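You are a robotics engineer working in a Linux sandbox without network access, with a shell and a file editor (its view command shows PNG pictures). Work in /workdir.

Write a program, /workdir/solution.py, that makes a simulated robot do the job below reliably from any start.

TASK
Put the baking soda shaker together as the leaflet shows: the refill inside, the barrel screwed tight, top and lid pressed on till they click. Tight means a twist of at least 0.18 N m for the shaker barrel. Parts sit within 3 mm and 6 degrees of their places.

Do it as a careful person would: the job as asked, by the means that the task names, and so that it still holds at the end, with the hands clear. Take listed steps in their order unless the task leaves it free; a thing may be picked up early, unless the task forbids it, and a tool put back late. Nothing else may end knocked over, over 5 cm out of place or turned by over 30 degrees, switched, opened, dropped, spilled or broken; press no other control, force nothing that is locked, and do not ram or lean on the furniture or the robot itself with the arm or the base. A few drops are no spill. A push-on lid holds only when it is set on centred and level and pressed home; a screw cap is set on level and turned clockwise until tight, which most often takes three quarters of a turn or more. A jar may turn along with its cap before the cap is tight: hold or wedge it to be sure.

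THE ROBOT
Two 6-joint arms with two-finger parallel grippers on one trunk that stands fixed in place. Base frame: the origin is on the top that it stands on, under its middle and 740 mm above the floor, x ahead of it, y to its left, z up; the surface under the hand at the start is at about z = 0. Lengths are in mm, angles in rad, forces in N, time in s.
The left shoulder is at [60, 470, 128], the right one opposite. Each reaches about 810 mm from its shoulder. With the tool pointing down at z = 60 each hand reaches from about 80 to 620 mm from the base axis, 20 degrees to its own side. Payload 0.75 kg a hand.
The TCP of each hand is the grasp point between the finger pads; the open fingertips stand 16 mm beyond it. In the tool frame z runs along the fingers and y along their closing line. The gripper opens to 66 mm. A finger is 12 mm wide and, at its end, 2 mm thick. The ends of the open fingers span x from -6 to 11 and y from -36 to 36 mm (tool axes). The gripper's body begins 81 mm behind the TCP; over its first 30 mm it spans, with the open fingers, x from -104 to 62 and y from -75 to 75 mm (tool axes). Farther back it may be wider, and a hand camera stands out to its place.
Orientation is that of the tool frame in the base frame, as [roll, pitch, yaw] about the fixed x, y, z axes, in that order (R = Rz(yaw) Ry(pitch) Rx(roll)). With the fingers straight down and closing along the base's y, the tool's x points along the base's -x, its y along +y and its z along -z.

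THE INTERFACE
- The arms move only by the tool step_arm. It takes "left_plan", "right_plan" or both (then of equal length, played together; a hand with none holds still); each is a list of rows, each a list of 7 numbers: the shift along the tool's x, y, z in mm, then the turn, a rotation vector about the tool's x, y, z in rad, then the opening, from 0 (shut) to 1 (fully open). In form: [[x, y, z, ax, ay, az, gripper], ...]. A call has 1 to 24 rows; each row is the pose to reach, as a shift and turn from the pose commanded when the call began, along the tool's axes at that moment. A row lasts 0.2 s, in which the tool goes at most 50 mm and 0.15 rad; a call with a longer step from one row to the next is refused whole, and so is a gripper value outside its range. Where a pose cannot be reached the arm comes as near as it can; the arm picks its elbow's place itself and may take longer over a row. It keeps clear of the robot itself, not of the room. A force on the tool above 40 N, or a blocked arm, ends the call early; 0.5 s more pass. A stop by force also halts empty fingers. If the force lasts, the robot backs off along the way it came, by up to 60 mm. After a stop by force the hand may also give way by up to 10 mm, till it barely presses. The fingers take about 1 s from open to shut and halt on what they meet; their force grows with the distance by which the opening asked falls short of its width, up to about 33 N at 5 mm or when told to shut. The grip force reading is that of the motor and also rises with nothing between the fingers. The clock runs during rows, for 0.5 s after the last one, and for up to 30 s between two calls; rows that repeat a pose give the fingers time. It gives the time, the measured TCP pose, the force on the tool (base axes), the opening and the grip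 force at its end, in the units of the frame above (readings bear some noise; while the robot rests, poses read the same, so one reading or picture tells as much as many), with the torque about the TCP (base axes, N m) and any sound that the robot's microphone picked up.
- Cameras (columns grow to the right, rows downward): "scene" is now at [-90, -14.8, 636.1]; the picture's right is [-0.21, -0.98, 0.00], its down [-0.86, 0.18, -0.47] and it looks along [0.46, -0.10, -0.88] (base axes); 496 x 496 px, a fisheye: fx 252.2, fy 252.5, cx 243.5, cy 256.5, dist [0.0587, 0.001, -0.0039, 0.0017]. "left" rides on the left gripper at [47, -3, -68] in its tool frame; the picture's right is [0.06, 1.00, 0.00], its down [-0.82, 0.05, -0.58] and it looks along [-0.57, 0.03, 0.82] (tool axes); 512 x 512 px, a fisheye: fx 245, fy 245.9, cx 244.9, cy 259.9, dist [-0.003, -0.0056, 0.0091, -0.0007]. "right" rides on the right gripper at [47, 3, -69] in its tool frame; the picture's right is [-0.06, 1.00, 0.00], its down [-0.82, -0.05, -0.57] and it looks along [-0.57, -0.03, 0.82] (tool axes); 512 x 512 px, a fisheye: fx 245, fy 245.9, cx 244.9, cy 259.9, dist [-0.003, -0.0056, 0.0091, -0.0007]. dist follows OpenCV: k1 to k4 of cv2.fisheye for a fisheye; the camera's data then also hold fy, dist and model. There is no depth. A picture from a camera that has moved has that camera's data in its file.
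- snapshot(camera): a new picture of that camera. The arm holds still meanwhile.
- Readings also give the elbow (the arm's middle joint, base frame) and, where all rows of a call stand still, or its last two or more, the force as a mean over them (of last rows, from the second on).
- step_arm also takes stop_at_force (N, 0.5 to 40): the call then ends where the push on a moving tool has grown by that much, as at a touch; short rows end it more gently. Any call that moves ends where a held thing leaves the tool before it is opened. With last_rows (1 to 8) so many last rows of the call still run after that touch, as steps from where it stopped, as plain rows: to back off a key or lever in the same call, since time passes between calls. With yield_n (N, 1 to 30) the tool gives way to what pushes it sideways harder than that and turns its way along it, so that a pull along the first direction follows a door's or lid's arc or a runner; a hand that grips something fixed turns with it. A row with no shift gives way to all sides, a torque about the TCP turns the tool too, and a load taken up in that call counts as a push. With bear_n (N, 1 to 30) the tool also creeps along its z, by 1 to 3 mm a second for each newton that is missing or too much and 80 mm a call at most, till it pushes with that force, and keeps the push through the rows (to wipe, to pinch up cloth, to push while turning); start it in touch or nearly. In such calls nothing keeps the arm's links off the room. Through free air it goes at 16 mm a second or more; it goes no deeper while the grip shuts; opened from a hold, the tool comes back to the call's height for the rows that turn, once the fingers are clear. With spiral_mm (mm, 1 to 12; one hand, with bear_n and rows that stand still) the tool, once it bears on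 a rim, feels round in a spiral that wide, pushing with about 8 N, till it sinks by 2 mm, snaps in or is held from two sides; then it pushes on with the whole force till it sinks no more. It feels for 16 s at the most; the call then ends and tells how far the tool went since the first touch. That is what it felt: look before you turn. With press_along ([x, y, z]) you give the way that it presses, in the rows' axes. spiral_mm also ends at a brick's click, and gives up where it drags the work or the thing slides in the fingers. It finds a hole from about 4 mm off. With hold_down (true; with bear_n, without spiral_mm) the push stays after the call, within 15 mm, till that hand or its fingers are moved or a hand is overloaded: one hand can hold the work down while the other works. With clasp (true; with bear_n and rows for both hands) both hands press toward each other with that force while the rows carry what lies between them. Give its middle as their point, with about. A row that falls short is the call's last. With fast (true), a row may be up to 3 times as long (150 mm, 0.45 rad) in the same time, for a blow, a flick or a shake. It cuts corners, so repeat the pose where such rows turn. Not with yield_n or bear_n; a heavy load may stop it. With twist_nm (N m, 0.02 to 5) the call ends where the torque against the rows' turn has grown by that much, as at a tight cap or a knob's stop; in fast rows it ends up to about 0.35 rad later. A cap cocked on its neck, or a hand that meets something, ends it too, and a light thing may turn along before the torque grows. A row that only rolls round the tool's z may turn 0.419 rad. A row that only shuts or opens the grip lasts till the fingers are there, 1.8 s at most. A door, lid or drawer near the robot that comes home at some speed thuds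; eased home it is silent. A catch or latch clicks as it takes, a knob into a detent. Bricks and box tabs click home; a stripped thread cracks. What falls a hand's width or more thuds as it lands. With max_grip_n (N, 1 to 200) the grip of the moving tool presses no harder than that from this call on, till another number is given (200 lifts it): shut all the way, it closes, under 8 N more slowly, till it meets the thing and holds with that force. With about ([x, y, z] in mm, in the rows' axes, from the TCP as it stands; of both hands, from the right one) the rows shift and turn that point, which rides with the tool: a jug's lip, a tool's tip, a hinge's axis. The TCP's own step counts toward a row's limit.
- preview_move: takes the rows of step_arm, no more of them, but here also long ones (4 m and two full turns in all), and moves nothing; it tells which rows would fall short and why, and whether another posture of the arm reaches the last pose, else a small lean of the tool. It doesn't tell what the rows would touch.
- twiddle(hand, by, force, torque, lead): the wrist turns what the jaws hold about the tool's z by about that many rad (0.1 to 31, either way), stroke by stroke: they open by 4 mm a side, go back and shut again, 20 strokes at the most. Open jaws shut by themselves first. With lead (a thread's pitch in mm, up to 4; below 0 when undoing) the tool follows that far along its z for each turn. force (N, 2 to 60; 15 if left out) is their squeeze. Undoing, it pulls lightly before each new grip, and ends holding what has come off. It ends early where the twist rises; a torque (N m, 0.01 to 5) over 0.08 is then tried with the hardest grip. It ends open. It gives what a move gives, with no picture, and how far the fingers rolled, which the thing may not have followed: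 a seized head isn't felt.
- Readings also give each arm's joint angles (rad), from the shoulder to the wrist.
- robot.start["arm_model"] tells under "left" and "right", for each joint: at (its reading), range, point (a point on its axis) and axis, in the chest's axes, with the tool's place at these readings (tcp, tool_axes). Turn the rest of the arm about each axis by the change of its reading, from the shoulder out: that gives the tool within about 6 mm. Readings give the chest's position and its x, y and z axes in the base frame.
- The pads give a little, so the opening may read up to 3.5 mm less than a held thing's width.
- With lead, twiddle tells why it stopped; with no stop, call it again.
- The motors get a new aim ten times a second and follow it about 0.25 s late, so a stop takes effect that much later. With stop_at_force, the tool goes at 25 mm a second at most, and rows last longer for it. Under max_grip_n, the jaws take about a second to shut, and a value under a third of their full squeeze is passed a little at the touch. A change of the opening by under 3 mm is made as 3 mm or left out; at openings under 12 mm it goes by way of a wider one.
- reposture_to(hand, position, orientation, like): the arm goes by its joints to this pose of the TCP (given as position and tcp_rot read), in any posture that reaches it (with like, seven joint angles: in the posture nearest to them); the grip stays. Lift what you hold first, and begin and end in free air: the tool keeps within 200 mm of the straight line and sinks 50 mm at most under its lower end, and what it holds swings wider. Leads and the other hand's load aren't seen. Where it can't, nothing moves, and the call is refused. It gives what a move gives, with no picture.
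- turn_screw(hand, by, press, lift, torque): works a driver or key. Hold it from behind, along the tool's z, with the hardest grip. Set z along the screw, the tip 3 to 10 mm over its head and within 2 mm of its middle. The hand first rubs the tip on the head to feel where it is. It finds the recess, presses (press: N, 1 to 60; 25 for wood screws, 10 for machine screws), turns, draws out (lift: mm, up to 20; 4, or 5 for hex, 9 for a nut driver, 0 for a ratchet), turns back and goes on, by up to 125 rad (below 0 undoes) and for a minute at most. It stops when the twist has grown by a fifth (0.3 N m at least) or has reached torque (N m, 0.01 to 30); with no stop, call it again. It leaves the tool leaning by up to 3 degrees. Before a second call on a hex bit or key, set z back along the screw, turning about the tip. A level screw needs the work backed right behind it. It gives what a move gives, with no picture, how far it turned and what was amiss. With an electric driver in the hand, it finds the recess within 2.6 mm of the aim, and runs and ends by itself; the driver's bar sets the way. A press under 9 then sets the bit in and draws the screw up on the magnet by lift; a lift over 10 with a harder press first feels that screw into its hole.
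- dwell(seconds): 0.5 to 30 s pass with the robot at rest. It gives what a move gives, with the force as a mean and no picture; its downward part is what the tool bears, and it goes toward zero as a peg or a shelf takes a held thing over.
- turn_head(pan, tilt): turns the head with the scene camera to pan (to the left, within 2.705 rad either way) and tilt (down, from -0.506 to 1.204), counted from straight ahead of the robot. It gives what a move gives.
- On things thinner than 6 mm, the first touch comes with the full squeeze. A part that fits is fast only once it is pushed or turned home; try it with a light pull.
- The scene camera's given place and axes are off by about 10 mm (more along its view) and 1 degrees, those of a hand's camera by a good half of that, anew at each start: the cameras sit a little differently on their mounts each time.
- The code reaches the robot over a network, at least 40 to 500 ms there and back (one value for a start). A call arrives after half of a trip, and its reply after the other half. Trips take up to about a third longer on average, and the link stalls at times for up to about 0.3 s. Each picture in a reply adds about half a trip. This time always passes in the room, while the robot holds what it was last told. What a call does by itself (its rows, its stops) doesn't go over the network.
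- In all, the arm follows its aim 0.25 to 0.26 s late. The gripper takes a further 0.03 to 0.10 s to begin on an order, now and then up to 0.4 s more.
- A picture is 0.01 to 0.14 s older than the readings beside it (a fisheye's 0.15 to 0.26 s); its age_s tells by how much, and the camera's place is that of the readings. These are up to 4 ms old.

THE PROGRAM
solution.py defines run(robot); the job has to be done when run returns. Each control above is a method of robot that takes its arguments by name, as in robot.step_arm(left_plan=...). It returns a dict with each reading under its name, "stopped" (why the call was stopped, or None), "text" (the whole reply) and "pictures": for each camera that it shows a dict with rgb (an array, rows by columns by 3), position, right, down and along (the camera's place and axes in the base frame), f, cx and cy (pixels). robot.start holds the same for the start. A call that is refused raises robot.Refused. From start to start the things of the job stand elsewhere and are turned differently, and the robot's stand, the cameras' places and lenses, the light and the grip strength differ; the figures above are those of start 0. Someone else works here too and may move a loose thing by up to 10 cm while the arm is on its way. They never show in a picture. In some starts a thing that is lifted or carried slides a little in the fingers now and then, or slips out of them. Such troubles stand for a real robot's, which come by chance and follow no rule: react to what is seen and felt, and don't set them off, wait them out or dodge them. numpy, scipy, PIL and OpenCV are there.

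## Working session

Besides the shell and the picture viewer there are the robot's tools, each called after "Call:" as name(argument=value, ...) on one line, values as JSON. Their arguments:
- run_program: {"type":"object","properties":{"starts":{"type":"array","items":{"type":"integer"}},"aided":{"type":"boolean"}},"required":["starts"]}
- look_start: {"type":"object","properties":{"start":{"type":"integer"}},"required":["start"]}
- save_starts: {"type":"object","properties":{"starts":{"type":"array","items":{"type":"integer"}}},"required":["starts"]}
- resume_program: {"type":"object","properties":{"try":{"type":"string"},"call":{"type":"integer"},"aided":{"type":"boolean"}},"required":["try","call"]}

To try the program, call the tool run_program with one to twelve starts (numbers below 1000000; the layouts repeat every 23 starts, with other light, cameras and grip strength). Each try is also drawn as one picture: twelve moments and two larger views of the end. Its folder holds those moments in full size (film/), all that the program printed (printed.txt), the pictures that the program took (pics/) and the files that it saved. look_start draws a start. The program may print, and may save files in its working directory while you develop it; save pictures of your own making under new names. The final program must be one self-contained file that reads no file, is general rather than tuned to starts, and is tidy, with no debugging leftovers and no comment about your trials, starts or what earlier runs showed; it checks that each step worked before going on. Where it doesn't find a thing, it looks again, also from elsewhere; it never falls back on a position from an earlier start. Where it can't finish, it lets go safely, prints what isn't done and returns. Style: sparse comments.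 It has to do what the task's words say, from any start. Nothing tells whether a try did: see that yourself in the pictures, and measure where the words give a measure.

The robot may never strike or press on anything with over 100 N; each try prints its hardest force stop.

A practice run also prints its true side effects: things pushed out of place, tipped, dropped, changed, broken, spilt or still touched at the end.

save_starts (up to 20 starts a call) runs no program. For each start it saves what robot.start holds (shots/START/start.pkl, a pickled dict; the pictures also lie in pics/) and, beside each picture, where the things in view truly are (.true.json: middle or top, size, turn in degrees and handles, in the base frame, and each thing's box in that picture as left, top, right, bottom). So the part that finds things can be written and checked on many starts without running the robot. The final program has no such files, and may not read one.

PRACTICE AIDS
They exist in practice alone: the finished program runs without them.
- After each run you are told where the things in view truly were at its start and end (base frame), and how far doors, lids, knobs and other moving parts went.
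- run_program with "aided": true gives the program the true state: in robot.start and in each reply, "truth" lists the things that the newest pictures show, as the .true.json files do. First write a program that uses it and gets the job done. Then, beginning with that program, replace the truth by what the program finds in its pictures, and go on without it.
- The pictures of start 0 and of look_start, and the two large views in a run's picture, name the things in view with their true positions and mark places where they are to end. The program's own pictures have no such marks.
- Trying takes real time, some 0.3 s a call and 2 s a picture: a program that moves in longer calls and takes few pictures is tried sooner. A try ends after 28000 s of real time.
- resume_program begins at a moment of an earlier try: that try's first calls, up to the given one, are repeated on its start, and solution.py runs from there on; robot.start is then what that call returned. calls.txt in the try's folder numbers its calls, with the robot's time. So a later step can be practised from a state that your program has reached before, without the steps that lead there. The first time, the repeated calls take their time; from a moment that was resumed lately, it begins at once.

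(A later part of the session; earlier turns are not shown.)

```bash
cd /workdir; ls -la . src dev; wc -l src/*.py dev/*.py
```

```text
.:
total 40
drwxr-xr-x  8 agent agent 4096 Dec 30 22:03 .
drwxr-xr-x 22 root  root  4096 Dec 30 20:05 ..
drwxr-xr-x  2 agent agent 4096 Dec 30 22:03 dev
drwxr-xr-x  2 agent agent 4096 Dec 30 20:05 pics
drwxr-xr-x  6 agent agent 4096 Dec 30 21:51 runs
drwxr-xr-x 25 agent agent 4096 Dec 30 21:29 shots
-rw-r--r--  1 agent agent 3212 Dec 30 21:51 solution.py
drwxr-xr-x  2 agent agent 4096 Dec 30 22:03 src
drwxr-xr-x  3 agent agent 4096 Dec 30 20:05 start0

dev:
total 76
drwxr-xr-x 2 agent agent 4096 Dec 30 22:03 .
drwxr-xr-x 8 agent agent 4096 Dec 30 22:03 ..
-rw-r--r-- 1 agent agent 2023 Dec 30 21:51 base0.py
-rw-r--r-- 1 agent agent  459 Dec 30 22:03 build.py
-rw-r--r-- 1 agent agent 1532 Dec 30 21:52 calfing.py
-rw-r--r-- 1 agent agent 3563 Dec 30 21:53 calfing2.py
-rw-r--r-- 1 agent agent 4085 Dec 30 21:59 calprof.py
-rw-r--r-- 1 agent agent 2118 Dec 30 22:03 dbg.py
-rw-r--r-- 1 agent agent  882 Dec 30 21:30 e1.py
-rw-r--r-- 1 agent agent  729 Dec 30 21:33 e2.py
-rw-r--r-- 1 agent agent 1371 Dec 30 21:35 e3.py
-rw-r--r-- 1 agent agent 1189 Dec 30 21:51 e4.py
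-rw-r--r-- 1 agent agent 1343 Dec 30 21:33 kin.py
-rw-r--r-- 1 agent agent 2034 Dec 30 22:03 lib.py
-rw-r--r-- 1 agent agent  548 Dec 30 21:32 mont.py
-rw-r--r-- 1 agent agent  752 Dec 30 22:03 show.py
-rw-r--r-- 1 agent agent 9015 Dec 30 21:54 vis0.py

src:
total 40
drwxr-xr-x 2 agent agent  4096 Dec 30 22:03 .
drwxr-xr-x 8 agent agent  4096 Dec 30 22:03 ..
-rw-r--r-- 1 agent agent  4884 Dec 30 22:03 a_geom.py
-rw-r--r-- 1 agent agent 10442 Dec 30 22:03 b_view.py
-rw-r--r-- 1 agent agent 10319 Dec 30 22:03 c_arm.py
  135 src/a_geom.py
  198 src/b_view.py
  206 src/c_arm.py
   37 dev/base0.py
    7 dev/build.py
   26 dev/calfing.py
   71 dev/calfing2.py
   58 dev/calprof.py
   36 dev/dbg.py
   22 dev/e1.py
   16 dev/e2.py
   28 dev/e3.py
   26 dev/e4.py
   28 dev/kin.py
   30 dev/lib.py
   14 dev/mont.py
   13 dev/show.py
  146 dev/vis0.py
 1097 total
```

```bash
cd /workdir; cat src/a_geom.py src/b_view.py
```

```text
"""Assembles the baking soda shaker: cup, refill, seal, barrel, band, sieve, top, lid."""
from dataclasses import dataclass, replace

import cv2
import numpy as np
from scipy.optimize import linear_sum_assignment
from scipy.spatial.transform import Rotation

UP = np.array([0.0, 0.0, 1.0])
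BOARD_SIZE = np.array([410.0, 800.0])
BOARD_TOP = 9.0
TIP = 16.0
OPEN = 66.0


def rot(w):
    return Rotation.from_rotvec(w).as_matrix()


def rotvec(R):
    return Rotation.from_matrix(R).as_rotvec()


def norm(v):
    return np.linalg.norm(v, axis=-1)


def unit(v):
    return v / (np.linalg.norm(v, axis=-1, keepdims=True) + 1e-12)


def across(v, axis):
    return v - (v @ axis)[..., None] * axis


def angle(a, b):
    return np.degrees(np.arctan2(norm(np.cross(a, b)), a @ b))


def swing(a, b):
    return rot(unit(np.cross(a, b)) * np.radians(angle(a, b)))


def downward(yaw):
    return rot(UP * yaw) @ np.diag([-1.0, 1.0, -1.0])


@dataclass(frozen=True)
class Shape:
    """A round part: tubes (inner radius, outer radius, z from, z to) and visible rings (radius, z, weight)."""
    tubes: tuple
    rings: tuple
    seat: float

    @property
    def height(self):
        return max(t[3] for t in self.tubes)

    @property
    def radius(self):
        return max(t[1] for t in self.tubes)


SHAPES = {
    'cup': Shape(((0, 29.5, 0, 4), (23.4, 29.5, 4, 38.8), (23.4, 25.5, 38.8, 58)),
                 ((29.4, 0, 0.7), (29.5, 4.1, 0.7), (29.5, 38.8, 1), (25.5, 58, 0.7), (23.4, 58, 1.3)), 0.0),
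    'refill': Shape(((0, 21.5, 0, 82),), ((21.5, 0, 0.6), (21.5, 82, 1), (21.5, 11.7, 0.5)), 5.0),
    'seal': Shape(((27, 29.5, 0, 8),), ((29.5, 0, 1), (29.5, 8, 1), (27, 0, 1), (27, 8, 1)), 38.8),
    'barrel': Shape(((26.5, 29.5, 0, 12), (23.2, 26.5, 11, 58)),
                    ((29.5, 0, 1), (29.5, 12, 0.7), (26.5, 58, 1), (23.2, 58, 1), (23.2, 11, 1)), 46.8),
    'band': Shape(((28, 30, 0, 28),), ((30, 0, 1), (30, 28, 1), (28, 0, 1), (28, 28, 1)), 58.8),
    'sieve': Shape(((0, 22, 0, 7.6), (0, 26.5, 7.6, 15)),
                   ((22, 0, 0.3), (26.5, 7.6, 0.5), (26.5, 15, 1), (19, 15, 0.7)), 97.2),
    'top': Shape(((0, 30, 0, 23.1), (0, 21.6, 23.1, 31.2)), ((30, 0, 1), (30, 23.1, 1), (21.6, 31.2, 1)), 92.0),
    'lid': Shape(((0, 25, 0, 12.6),), ((25, 0, 1), (25, 12.6, 1)), 115.0),
}
ORDER = list(SHAPES)


@dataclass(frozen=True)
class Body:
    """A part with the middle of its foot and its axis."""
    name: str
    foot: np.ndarray
    axis: np.ndarray

    @property
    def shape(self):
        return SHAPES[self.name]

    @property
    def middle(self):
        return self.at(self.shape.height / 2)

    @property
    def top(self):
        return self.at(self.shape.height)

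    def at(self, z):
        return self.foot + z * self.axis

    def moved(self, shift, R=np.eye(3), about=np.zeros(3)):
        return Body(self.name, about + R @ (self.foot - about) + shift, R @ self.axis)

    def hides(self, points, eye, grow=-0.15):
        P, D = points - self.foot, eye - points
        z, dz = P @ self.axis, D @ self.axis + 1e-9
        P, D = across(P, self.axis), across(D, self.axis)
        a, b, c = (D * D).sum(-1) + 1e-12, (P * D).sum(-1), (P * P).sum(-1)
        hidden = np.zeros(z.shape, bool)
        for inner, outer, z0, z1 in self.shape.tubes:
            t0, t1 = (z0 - grow - z) / dz, (z1 + grow - z) / dz
            lo, hi = np.maximum(np.minimum(t0, t1), 0), np.minimum(np.maximum(t0, t1), 1)
            near, first, last = (a * t * t + 2 * b * t + c for t in (np.clip(-b / a, lo, hi), lo, hi))
            hidden |= (hi > lo) & (near < (outer + grow) ** 2) & (np.maximum(first, last) > (inner - grow) ** 2 * (inner > 0))
        return hidden

    def outline(self, eye, count=90):
        """Points, tangents and weights of the edges that can be seen from eye."""
        side = across(eye - self.foot, self.axis) + 1e-6
        u, far = unit(side), norm(side)
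        v = np.cross(self.axis, u)
        t = (np.arange(count) + 0.5)[:, None] * 2 * np.pi / count
        radial, tangent = np.cos(t) * u + np.sin(t) * v, np.cos(t) * v - np.sin(t) * u
        rows = [(self.at(z) + r * radial, tangent, np.full(count, w)) for r, z, w in self.shape.rings]
        for _, r, z0, z1 in self.shape.tubes:
            if far > 1.02 * r and z1 - z0 > 5.5:
                zs = np.arange(z0 + 1.5, z1 - 1, 180 / count)[:, None]
                weight = np.full(len(zs), np.clip(1.5 * far / norm(eye - self.middle), 0.3, 1))
                for sign in (1, -1):
                    rim = r * (u * r / far + sign * v * np.sqrt(1 - (r / far) ** 2))
                    rows.append((self.at(zs) + rim, np.tile(sign * self.axis, (len(zs), 1)), weight))
        points, tangents, weights = (np.concatenate(column) for column in zip(*rows))
        seen = ~self.hides(points, eye)
        return points[seen], tangents[seen], weights[seen]


class View:
    """A fisheye picture with its camera's pose."""

    def __init__(self, picture):
        self.rgb = picture['rgb']
        self.focal = np.array([picture['f'], picture['fy']])
        self.centre = np.array([picture['cx'], picture['cy']])
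        self.dist = np.array(picture['dist'])
        self.eye = np.array(picture['position'], float)
        self.R = rot(rotvec(np.array([picture['right'], picture['down'], picture['along']]).T))
        self.image = cv2.GaussianBlur(self.rgb.astype(np.float32), (0, 0), 0.7)
        self.floor = 0.15 * np.percentile(self.image, 70)
        dark = cv2.GaussianBlur(self.image.max(2), (0, 0), 1.5) < 9
        rows, columns = np.indices(dark.shape)
        dark &= np.hypot(columns - self.centre[0], rows - self.centre[1]) > 235
        self.blind = cv2.dilate(dark.astype(np.uint8), np.ones((13, 13), np.uint8))
        self.blind[[0, 1, 2, -3, -2, -1]] = self.blind[:, [0, 1, 2, -3, -2, -1]] = 1
        self.fingers = None
        self.maps = None

    def stretch(self, theta):
        return 1 + np.polyval([*self.dist[::-1], 0], theta * theta)

    def pixel(self, points):
        X = (points - self.eye) @ self.R
        r = np.hypot(X[..., 0], X[..., 1]) + 1e-9
        theta = np.arctan2(r, X[..., 2])
        return self.centre + self.focal * X[..., :2] * (theta * self.stretch(theta) / r)[..., None]

    def ray(self, pixels):
        m = (np.asarray(pixels, float) - self.centre) / self.focal
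        r = norm(m) + 1e-9
        theta = r
        for _ in range(8):
            theta = r / self.stretch(theta)
        return np.concatenate([m * (np.sin(theta) / r)[..., None], np.cos(theta)[..., None]], -1) @ self.R.T

    def sample(self, pixels, image=None):
        image = self.image if image is None else image
        flat = pixels.reshape(-1, 2).astype(np.float32)
        grid = np.concatenate([flat, np.zeros((1024 - len(flat) % 1024, 2), np.float32)]).reshape(-1, 1024, 2)
        values = cv2.remap(image, grid, None, cv2.INTER_LINEAR, borderMode=cv2.BORDER_REPLICATE)
        return values.reshape((-1,) + image.shape[2:])[:len(flat)].reshape(pixels.shape[:-1] + image.shape[2:])

    def sees(self, points):
        pixels = self.pixel(points)
        seen = self.sample(pixels, self.blind) == 0
        if self.fingers:
            mask, tcp, closing, width = self.fingers
            seen &= (self.sample(pixels, mask) == 0) | (abs((points - tcp) @ closing) < width / 2 - 1.5)
        return seen

    def normals(self, points, tangents):
        pixels = self.pixel(points)
        t = unit(self.pixel(points + 0.05 * tangents) - pixels)
        return pixels, t[:, ::-1] * [1, -1]

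    def slopes(self, points, normals):
        """Pixels along the normals for each mm that the points move."""
        here = self.pixel(points)
        return np.stack([((self.pixel(points + 0.01 * e) - here) * normals).sum(1) / 0.01 for e in np.eye(3)], 1)

    def nearest_edges(self, pixels, normals, reach, image=None):
        """Offset and contrast of the likeliest edge along each normal; a grey image must brighten along it."""
        offsets = np.arange(-int(2 * reach + 2), int(2 * reach + 2) + 0.1, 0.5)
        steps = np.r_[offsets[0] - 0.5, offsets, offsets[-1] + 0.5]
        line = pixels[:, None] + steps[:, None] * normals[:, None]
        along = (normals[:, ::-1] * [1, -1])[:, None]
        strip = self.sample(np.stack([line - along, line, line + along]), image).mean(0)
        change, level = strip[:, 2:] - strip[:, :-2], strip[:, 1:-1]
        if image is None:
            change, level = norm(change), level.mean(-1)
        change = np.maximum(change, 0)
        contrast = change / (level + self.floor)
        peak = (change[:, 1:-1] >= change[:, :-2]) & (change[:, 1:-1] > change[:, 2:])
        merit = peak * np.sqrt(np.minimum(contrast[:, 1:-1], 0.25)) * np.exp(-0.5 * (offsets[1:-1] / reach) ** 2)
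        i, k = np.arange(len(pixels)), merit.argmax(1) + 1
        a, b, c = change[i, k - 1], change[i, k], change[i, k + 1]
        found = merit.max(1) > 0
        return found * (offsets[k] + 0.25 * (a - c) / np.minimum(a - 2 * b + c, -1e-6)), found * contrast[i, k]

    def edge_sums(self, pixels, normals, weights, reach):
        """Mean contrast across an outline for each shift of it by up to reach pixels."""
        if self.maps is None:
            gx, gy = (cv2.Sobel(self.image, cv2.CV_32F, i, 1 - i, scale=1 / 8) for i in (1, 0))
            level = cv2.GaussianBlur(self.image.mean(2), (0, 0), 1.5) + self.floor
            xx, xy, yy = ((a * b).sum(2) / level ** 2 for a, b in ((gx, gx), (gx, gy), (gy, gy)))
            maps = []
            for t in np.arange(8) * np.pi / 8:
                c, s = float(np.cos(t)), float(np.sin(t))
                contrast = np.sqrt(np.clip(xx * c * c + 2 * xy * c * s + yy * s * s, 0, 0.01))
                maps.append(cv2.GaussianBlur(contrast * (1 - self.blind), (0, 0), 0.9))
            self.maps = np.pad(maps - 0.7 * np.roll(maps, 4, 0), ((0, 0), (150, 150), (150, 150)))
        turns = np.round(np.arctan2(normals[:, 1], normals[:, 0]) * 8 / np.pi).astype(int) % 8
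        total = np.zeros((2 * reach + 1,) * 2, np.float32)
        for k, (x, y), w in zip(turns, np.round(pixels).astype(int) + 150, weights.tolist()):
            total += w * self.maps[k, y - reach:y + reach + 1, x - reach:x + reach + 1]
        return total / (weights.sum() + 5)


def visible_edges(view, body, others, count=90):
    points, tangents, weights = body.outline(view.eye, count)
    seen = view.sees(points)
    for other in others:
        if other is not body:
            seen &= ~other.hides(points, view.eye, 0.1)
    return points[seen], tangents[seen], weights[seen]


def spread(bodies, shift, tilt, own=None):
    """Covariance of the bodies' poses: a shared shift (mm) and tilt (degrees), and each one's own (side, height, tilt)."""
    link = np.zeros((6 * len(bodies), 6))
    private = np.zeros((6 * len(bodies),) * 2)
    for i, body in enumerate(bodies):
        link[6 * i:6 * i + 6] = np.eye(6)
        link[6 * i:6 * i + 3, 3:] = np.cross(np.eye(3), body.middle - bodies[-1].top).T
        side, height, lean = own[i] if own else (0.01, 0.01, 0.01)
        axial = np.outer(body.axis, body.axis)
        private[6 * i:6 * i + 3, 6 * i:6 * i + 3] = side ** 2 * (np.eye(3) - axial) + height ** 2 * axial
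        private[6 * i + 3:6 * i + 6, 6 * i + 3:6 * i + 6] = np.radians(lean) ** 2 * np.eye(3)
    shared = np.zeros((6, 6))
    shared[:3, :3] = shift if np.ndim(shift) == 2 else np.diag(np.broadcast_to(shift, 3) ** 2.0)
    shared[3:, 3:] = np.radians(tilt) ** 2 * np.eye(3)
    return link @ shared @ link.T + private


@dataclass
class Fit:
    bodies: list
    matches: list
    merit: float
    misfit: float

    @property
    def body(self):
        return self.bodies[-1]


def refine(view, bodies, expected, cov, screens=(), reaches=(2.5, 2, 1.5, 1.2, 1, 0.8, 0.8)):
    """Fits the bodies' edges to the picture, held near the expected poses."""
    stiffness = np.linalg.inv(cov)
    for reach in reaches:
        H, g = stiffness.copy(), np.zeros(len(cov))
        hits, totals = [], []
        for i, body in enumerate(bodies):
            points, tangents, weights = visible_edges(view, body, [*bodies, *screens])
            totals.append(weights.sum())
            if len(points) < 3:
                hits.append(0.0)
                continue
            pixels, normals = view.normals(points, tangents)
            offsets, contrast = view.nearest_edges(pixels, normals, reach)
            strength = weights * np.clip((contrast - 0.012) / 0.04, 0, 1)
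            hits.append((strength * np.exp(-0.5 * (offsets / 0.6) ** 2)).sum())
            slopes = view.slopes(points, normals)
            J = np.hstack([slopes, np.cross(points - body.middle, slopes)])
            JW = J.T * (2 * strength / reach ** 2 / (1 + (2 * offsets / reach) ** 2))
            H[6 * i:6 * i + 6, 6 * i:6 * i + 6] += JW @ J
            g[6 * i:6 * i + 6] = JW @ offsets
        off = np.concatenate([[*(b.middle - e.middle), *np.cross(e.axis, b.axis)] for b, e in zip(bodies, expected)])
        step = np.linalg.solve(H, g - stiffness @ off)
        bodies = [b.moved(x[:3], rot(x[3:]), b.middle) for b, x in zip(bodies, step.reshape(-1, 6))]
    misfit = off @ stiffness @ off
    matches = [h / (t + 5) for h, t in zip(hits, totals)]
    return Fit(bodies, matches, (sum(hits) - 0.5 * misfit) / (sum(totals) + 10), misfit)


def locate(view, expected, shift, tilt, own=None, screens=(), keep=4, cov=None):
    """Searches for bodies that lie within about twice shift (mm) and tilt (degrees) of the expected poses."""
    cov = spread(expected, shift, tilt, own) if cov is None else cov
    pivot = expected[-1].top
    sight, far = unit(pivot - view.eye), norm(pivot - view.eye)
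    reach = int(np.clip(2.2 * np.max(shift) * view.focal[0] / far, 3, 110))
    u = unit(np.cross(expected[-1].axis, sight))
    v = np.cross(expected[-1].axis, u)
    leans = [np.zeros(3)]
    for ring in np.arange(3.0, min(1.6 * tilt, 10) + 0.1, 3.0):
        turns = np.linspace(0, 2 * np.pi, 6, endpoint=False) + ring
        leans += [np.radians(ring) * (np.cos(t) * u + np.sin(t) * v) for t in turns]
    steps = int(min(2 * np.max(shift), 24) / (0.022 * far))
    shifts = np.arange(-reach, reach + 1) * far / view.focal[0] / np.max(shift)
    penalty = 0.0006 * (shifts[:, None] ** 2 + shifts ** 2)
    guesses = []
    for lean in leans:
        for depth in np.arange(-steps, steps + 1) * 0.022 * far:
            bodies = [b.moved(depth * sight, rot(lean), pivot) for b in expected]
            edges = [visible_edges(view, b, [*bodies, *screens], 48) for b in bodies]
            points, tangents, weights = (np.concatenate(column) for column in zip(*edges))
            if len(points) > 10:
                sums = view.edge_sums(*view.normals(points, tangents), weights, reach) - penalty
                row, column = np.unravel_index(sums.argmax(), sums.shape)
                turn = swing(sight, view.ray(view.pixel(pivot) + [column - reach, row - reach]))
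                guesses.append((sums.max(), [b.moved(0, turn, view.eye) for b in bodies]))
    guesses.sort(key=lambda guess: -guess[0])
    starts = [expected] + [bodies for _, bodies in guesses[:keep]]
    return max((refine(view, bodies, expected, cov, screens) for bodies in starts), key=lambda fit: fit.merit)
```

```bash
cd /workdir; cat src/c_arm.py dev/dbg.py dev/build.py dev/lib.py dev/show.py
```

```text
class Failed(Exception):
    pass


# Edges of one finger in the tool frame, with y counted from the half opening: far edge, tip, outer edge.
FINGER_EDGES = np.array([[[-2.9, -0.06, 15.9], [-24.3, 5.97, -42.0]],
                         [[5.2, -0.07, 16.4], [-3.3, -0.07, 16.2]],
                         [[7.1, 2.67, 15.3], [15.0, 20.2, -24.3]]])
JOINTS = [0, 1, 3, 4, 5, 6]
STICK = np.array([2.5, 11.0, 7.0, 1.0, 2.0, 2.5]) / 1000


def finger_edges(width):
    points, tangents = [], []
    for side in (1, -1):
        for (a, b), count, outward in zip(FINGER_EDGES, (24, 8, 18), (-1, -1, 1)):
            points.append((np.linspace(a, b, count) + [0, width / 2, 0]) * [1, side, 1])
            tangents.append(np.tile(unit(b - a) * [1, side, 1] * side * outward, (count, 1)))
    return np.concatenate(points), np.concatenate(tangents)


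class Arm:
    """One arm. Its poses are in the frame of its own readings, which is a little off the base frame."""

    def __init__(self, robot, side):
        self.robot, self.side = robot, side
        self.sign = 1 if side == 'left' else -1
        model, chest = robot.start['arm_model'][side], np.array(robot.start['chest position'])
        self.q0 = np.array(model['at'])[JOINTS]
        self.limits = np.array(model['range'])[JOINTS]
        self.pivots = np.array(model['point'])[JOINTS] + chest
        self.axes = unit(np.array(model['axis'])[JOINTS])
        self.tool0 = np.array(model['tcp']) + chest, rot(rotvec(np.array(model['tool_axes']).T))
        self.shoulder = self.pivots[1]
        self.sag = np.zeros(6)
        self.grip = 1.0
        self.force_limit = None
        self.sounds = ''
        self.read(robot.start)
        self.aim = self.p, self.R
        self.mount = None

    def forward(self, q):
        R, t, axes, pivots = np.eye(3), np.zeros(3), [], []
        for axis, pivot, turn in zip(self.axes, self.pivots, rot(self.axes * (q - self.q0)[:, None])):
            axes.append(R @ axis)
            pivots.append(R @ pivot + t)
            t, R = t + R @ (pivot - turn @ pivot), R @ turn
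        p, axes = R @ self.tool0[0] + t, np.array(axes)
        return p, R @ self.tool0[1], np.vstack([np.cross(axes, p - np.array(pivots)).T, axes.T])

    def inverse(self, p, R, q):
        for _ in range(40):
            p_now, R_now, J = self.forward(q)
            error = np.r_[p - p_now, rotvec(R @ R_now.T)]
            if norm(error[:3]) + 300 * norm(error[3:]) < 0.005:
                return q
            step = np.linalg.lstsq(J, error, rcond=None)[0]
            q = q + step * min(1, 0.3 / abs(step).max())
        return None

    def bearing(self, p):
        return np.arctan2(p[1] - self.shoulder[1], p[0] - self.shoulder[0])

    def posture(self, p, R, margin=0.1):
        """Joint angles for a pose in the usual elbow-up posture, or None if it is out of reach."""
        wrist = p - 200 * R[:, 2]
        bearing = self.bearing(wrist)
        roll = rotvec(R @ (swing(-UP, R[:, 2]) @ downward(bearing)).T) @ -R[:, 2]
        q = self.inverse(p, R, np.array([bearing * self.axes[0, 2], 0.1, 1.6, 0, 1.4, (roll * np.sign(self.axes[5, 2]))]))
        if q is None or (q < self.limits[:, 0] + margin).any() or (q > self.limits[:, 1] - margin).any() or q[2] < 0.35:
            return None
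        return q

    def read(self, reply):
        self.reply = reply
        self.p = np.array(reply[self.side + '_position'])
        self.R = Rotation.from_euler('xyz', reply[self.side + '_tcp_rot']).as_matrix()
        self.width = reply[self.side + '_width']
        self.force = np.array(reply[self.side + '_ft_force'])
        self.torque = np.array(reply[self.side + '_ft_torque'])
        q = np.array(reply[self.side + '_joint angles'])[JOINTS]
        exact = self.inverse(self.p, self.R, q)
        self.q = q if exact is None else exact
        self.sounds += ' '.join(line for line in reply['text'].lower().split('\n') if 'sound' in line or 'heard' in line)

    def play(self, poses, **options):
        """Sends commanded poses; False if the call ended early."""
        for first in range(0, len(poses), 24):
            p0, R0 = self.aim
            part = poses[first:first + 24]
            rows = [[*map(float, R0.T @ (p - p0)), *map(float, rotvec(R0.T @ R)), self.grip] for p, R in part]
            reply = self.robot.step_arm(**{self.side + '_plan': rows}, **options)
            self.read(reply)
            self.aim = part[-1]
            if reply['stopped'] or 'out of reach' in reply['text'] or 'bear_n' in options:
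                self.aim = self.forward(self.q + self.sag)[:2]
                return not reply['stopped'] and 'out of reach' not in reply['text']
        return True

    def move(self, p, R=None, step=35.0, turn=0.11, **options):
        """Goes straight to a pose, aiming each joint beyond it by what its friction takes up."""
        R = self.R if R is None else R
        shift, twist = p - self.p, rotvec(self.R.T @ R)
        count = int(max(norm(shift) / step, norm(twist) / turn)) + 1
        aimed = self.inverse(*self.aim, self.q)
        start = q = self.q
        lead = self.sag if aimed is None else aimed - q
        way, poses = np.zeros(6), [self.aim]
        for k in range(1, count + 1):
            ahead = self.inverse(self.p + shift * k / count, self.R @ rot(twist * k / count), q)
            if ahead is None:
                raise Failed(f'the {self.side} hand cannot reach {np.round(p)}')
            moving = abs(ahead - q) > 0.0006 / count
            way = np.where(moving, np.sign(ahead - q), way)
            lead = np.where(moving, self.sag + way * STICK, lead)
            q = ahead
            poses += self.bridge(poses[-1], self.forward(q + lead)[:2])
        done = self.play(poses[1:] + poses[-1:], **options)
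        if done:
            left = q + lead - self.q
            went = (abs(self.q - start) > 0.0008) & (way != 0)
            short = (q - self.q) * way > 0.0008
            self.sag = np.where(went | short, left - way * STICK, np.clip(self.sag, left - STICK, left + STICK))
            TRACE('move', side=self.side, start=start, want=q, cmd=q + lead, got=self.q, way=way, err=self.p - p, size=shift)  #dbg
        return done

    @staticmethod
    def bridge(a, b):
        shift, twist = b[0] - a[0], rotvec(a[1].T @ b[1])
        count = int(max(norm(shift) / 49, norm(twist) / 0.148)) + 1
        return [(a[0] + shift * k / count, a[1] @ rot(twist * k / count)) for k in range(1, count + 1)]

    def settle(self, p, R=None, side=0.7, height=2.0, tries=3, **options):
        R = self.R if R is None else R
        for _ in range(tries):
            if not self.move(p, R, **options):
                return False
            miss = R.T @ (p - self.p)
            if norm(miss[:2]) < side and abs(miss[2]) < height:
                break
        return True

    def jump(self, p, R):
        """Goes by the joints through free air, which also makes the commanded pose known again."""
        q = self.posture(p, R, 0.02)
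        like = {} if q is None else {'like': [float(x) for x in np.insert(q, 2, 0)]}
        euler = [float(x) for x in Rotation.from_matrix(R).as_euler('xyz')]
        self.read(self.robot.reposture_to(hand=self.side, position=[float(x) for x in p], orientation=euler, **like))
        self.aim = p, R

    def set_grip(self, width, force=None, rows=2):
        self.grip = float(np.clip(width / OPEN, 0, 1))
        options = {} if force is None else {'max_grip_n': force}
        self.play([self.aim] * rows, **options)

    def calibrate(self):
        """Finds the camera's place on the hand from the outline of the open fingers."""
        view = View(self.robot.snapshot(camera=self.side)['pictures'][self.side])
        view.eye, view.R = self.R.T @ (view.eye - self.p), self.R.T @ view.R
        given = view.R
        points, tangents = finger_edges(self.width)
        grey = view.image.mean(2)
        soft = cv2.GaussianBlur(np.log(grey + 10), (0, 0), 2)
        normals = view.normals(points, tangents)[1]
        line = np.arange(-21, 21.1, 1.5)
        shifts = np.stack(np.meshgrid(line[2:-2], line[4:-4], line), -1).reshape(-1, 3)
        pixels = view.pixel(points[::2] - shifts[:, None])
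        rise = view.sample(pixels + 3 * normals[::2], soft) - view.sample(pixels - 3 * normals[::2], soft)
        view.eye = view.eye + shifts[np.minimum(rise, 0.8).mean(1).argmax()]
        for reach in (4, 3, 2, 1.5, 1, 1):
            pixels, normals = view.normals(points, tangents)
            offsets, contrast = view.nearest_edges(pixels, normals, reach, grey)
            slopes = view.slopes(points, normals)
            J = -np.hstack([slopes, np.cross(points - view.eye, slopes)])
            JW = J.T * (np.clip(contrast / 0.1, 0, 1) / (1 + (2 * offsets / reach) ** 2))
            hold = np.diag([0, 0, 0, 2500, 2500, 2500])
            step = np.linalg.solve(JW @ J + hold, JW @ offsets - hold[:, 3:] @ rotvec(view.R @ given.T))
            view.eye, view.R = view.eye + step[:3], rot(step[3:]) @ view.R
        self.mount = view.eye, view.R
        return np.mean((abs(offsets) < 0.6) & (contrast > 0.05)) > 0.8

    def look(self):
        view = View(self.robot.snapshot(camera=self.side)['pictures'][self.side])
        self.place_camera(view)
        TRACE('look', side=self.side, view=view, p=self.p, R=self.R, width=self.width, mount=self.mount, q=self.q)  #dbg
        return view

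    def place_camera(self, view):
        view.eye, view.R = self.p + self.R @ self.mount[0], self.R @ self.mount[1]
        mask = np.zeros(view.rgb.shape[:2], np.uint8)
        points = view.pixel(finger_edges(self.width)[0] @ self.R.T + self.p)
        for finger in (points[:50], points[50:]):
            far, tip, outer = finger[:24], finger[24:32], finger[32:]
            wide = np.sign(outer[-1, 0] - tip[0, 0]) * 400
            polygon = np.vstack([far[::-1], tip[::-1], outer, outer[-1] + [wide, -15], [outer[-1, 0] + wide, 600], [far[-1, 0], 600]])
            cv2.fillPoly(mask, [np.round(polygon).astype(np.int32)], 1)
        view.fingers = cv2.dilate(mask, np.ones((7, 7), np.uint8)), self.p, self.R[:, 1], self.width

    def to_tool(self, body):
        return body.moved(-self.R.T @ self.p, self.R.T)

    def from_tool(self, body):
        return body.moved(self.p, self.R)
import pickle as _pickle, traceback as _tb, time as _time, zlib as _zlib
_LOG = []
def TRACE(kind, **k):
    if 'view' in k:
        v = k.pop('view')
        if kind in ('look', 'scene'):
            v.index = sum(1 for e in _LOG if e['kind'] in ('look', 'scene'))
            k['pic'] = dict(png=cv2.imencode('.png', v.rgb)[1], f=v.focal[0], fy=v.focal[1], cx=v.centre[0], cy=v.centre[1], dist=v.dist, position=v.eye, right=v.R[:, 0], down=v.R[:, 1], along=v.R[:, 2])
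        k['index'] = getattr(v, 'index', None)
    for key, x in list(k.items()):
        if isinstance(x, (list, tuple)) and x and isinstance(x[0], Body): k[key] = [(b.name, b.foot, b.axis) for b in x]
    _LOG.append(dict(kind=kind, call=_Spy.n, **k))
def SAY(*a):
    with np.printoptions(precision=1, suppress=True, linewidth=200):
        print(f'[{_Spy.n} {_Spy.t:.0f}s v{sum(1 for e in _LOG if e["kind"] in ("look", "scene")) - 1}]', *[round(float(x), 2) if isinstance(x, (float, np.floating)) else x for x in a])
class _Spy:
    n = 0; t = 0
    def __init__(s, robot): s._r = robot; s.start = robot.start; s.Refused = robot.Refused; s.truth = {}; s._truth(robot.start)
    def _truth(s, r):
        for t in r.get('truth') or []: s.truth[t['name']] = t
    def __getattr__(s, name):
        f = getattr(s._r, name)
        def call(**k):
            r = f(**k); _Spy.n += 1; _Spy.t = r.get('time_s', _Spy.t); s._truth(r)
            extra = [l for l in r['text'].split('\n') if not l.startswith(('time_s', 'left_', 'right_', 'chest', 'head', 'left joints', 'right joints', 'taken'))]
            if extra or r['stopped']: SAY('  <', name, r['stopped'], extra)
            _LOG.append(dict(kind='call', call=_Spy.n, name=name, args=k, reply={a: b for a, b in r.items() if a not in ('pictures', 'text')}))
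            return r
        return call
_run = run
def run(robot):
    t0 = _time.time(); c0 = _time.process_time()
    try: _run(_Spy(robot))
    except Exception: print(_tb.format_exc())
    finally:
        _pickle.dump(_LOG, open('log.pkl', 'wb')); print('real', round(_time.time() - t0), 'cpu', round(_time.process_time() - c0))
import sys,glob
final='final' in sys.argv
extra=[a for a in sys.argv[1:] if a.endswith('.py')]
s=''.join(open(f).read() for f in sorted(glob.glob('/workdir/src/*.py')))
if final: s=''.join(l for l in s.splitlines(True) if not l.rstrip().endswith('#dbg'))
else: s+=''.join('\n'+open(f).read() for f in extra)+'\n'+open('/workdir/dev/dbg.py').read()
open('/workdir/solution.py','w').write(s); compile(s,'solution.py','exec'); print(len(s.splitlines()),'lines')
import glob,pickle,sys,json
for _f in sorted(glob.glob('/workdir/src/*.py')): exec(compile(open(_f).read(),_f,'exec'))
def TRACE(*a,**k): pass
def SAY(*a): print(*a)
np.set_printoptions(suppress=True,linewidth=200,precision=1)
NAMES={'shaker cup':'cup','baking soda refill':'refill','shaker seal':'seal','grip band':'band','lump sieve':'sieve','shaker barrel':'barrel','sprinkler top':'top','shaker lid':'lid','shaker board':'board','shaker leaflet':'leaflet'}
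def getlog(run):
    d=glob.glob(f'/workdir/runs/{int(run):03d}_*')[0]; return pickle.load(open(d+'/log.pkl','rb'))
def getview(log,i):
    e=[e for e in log if e['kind'] in('look','scene')][i]; p=dict(e['pic']); p['rgb']=cv2.imdecode(p['png'],1); v=View(p)
    if e['kind']=='look':
        a=Arm.__new__(Arm); a.p,a.R,a.width,a.mount=e['p'],e['R'],e['width'],e['mount']; a.place_camera(v); v.arm=a
    v.e=e; return v
def B(l): return [Body(*x) for x in l]
def draw(v,bodies,S=500,box=None,text='',screens=()):
    pts=[v.pixel(visible_edges(v,b,[*bodies,*screens],60)[0]) for b in bodies]
    if box is None:
        P=np.concatenate(pts+[np.zeros((0,2))])
        if len(P)<2: box=(0,0,512)
        else: mid=(P.min(0)+P.max(0))/2; h=int((P.max(0)-P.min(0)).max()/2+14); box=(int(mid[0])-h,int(mid[1])-h,2*h)
    x0,y0,w=box; k=S/w; M=np.array([[k,0,(0.5-x0)*k-0.5],[0,k,(0.5-y0)*k-0.5]])
    im=cv2.warpAffine(v.rgb,M,(S,S),flags=cv2.INTER_CUBIC); im=(255*(im/255.)**0.75).astype(np.uint8)
    for p,col in zip(pts,[(255,0,255),(0,255,0),(0,80,255),(255,128,0),(0,255,255)]*4):
        for q in p@M[:,:2].T+M[:,2]: cv2.circle(im,(int(q[0]*16),int(q[1]*16)),15,col,-1,cv2.LINE_AA,4)
    cv2.putText(im,text,(4,16),0,0.5,(0,0,0),3); cv2.putText(im,text,(4,16),0,0.5,(255,255,0),1)
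    return im
def grid(ims,path='/tmp/a.png',cols=4):
    S=ims[0].shape[0]; cols=min(cols,len(ims)); rows=(len(ims)+cols-1)//cols; M=np.zeros((rows*S,cols*S,3),np.uint8)
    for i,im in enumerate(ims): M[i//cols*S:(i//cols+1)*S,i%cols*S:(i%cols+1)*S]=im
    cv2.imwrite(path,M[...,::-1])
# usage: show.py RUN idx idx ... [full] [raw]  -> /tmp/a.png with fits drawn
import sys; sys.path.insert(0,'/workdir/dev')
from lib import *
log=getlog(sys.argv[1]); ims=[]; idx=[]
for a in sys.argv[2:]:
    if a[0].isdigit(): idx+=list(range(int(a.split('-')[0]),int(a.split('-')[-1])+1))
S=400 if len(idx)>6 else 560
for i in idx:
    v=getview(log,i); fits=[e for e in log if e['kind']=='fit' and e['index']==i]
    last={tuple(b[0] for b in e['bodies']):e for e in fits}
    bodies=[b for e in last.values() for b in B(e['bodies'])]
    ims.append(draw(v,[] if 'raw' in sys.argv else bodies,S,(0,0,512) if 'full' in sys.argv else None,f"v{i} "+' '.join('%.2f'%m for e in last.values() for m in e['matches'])))
grid(ims,cols=4 if len(idx)>6 else 3)
```

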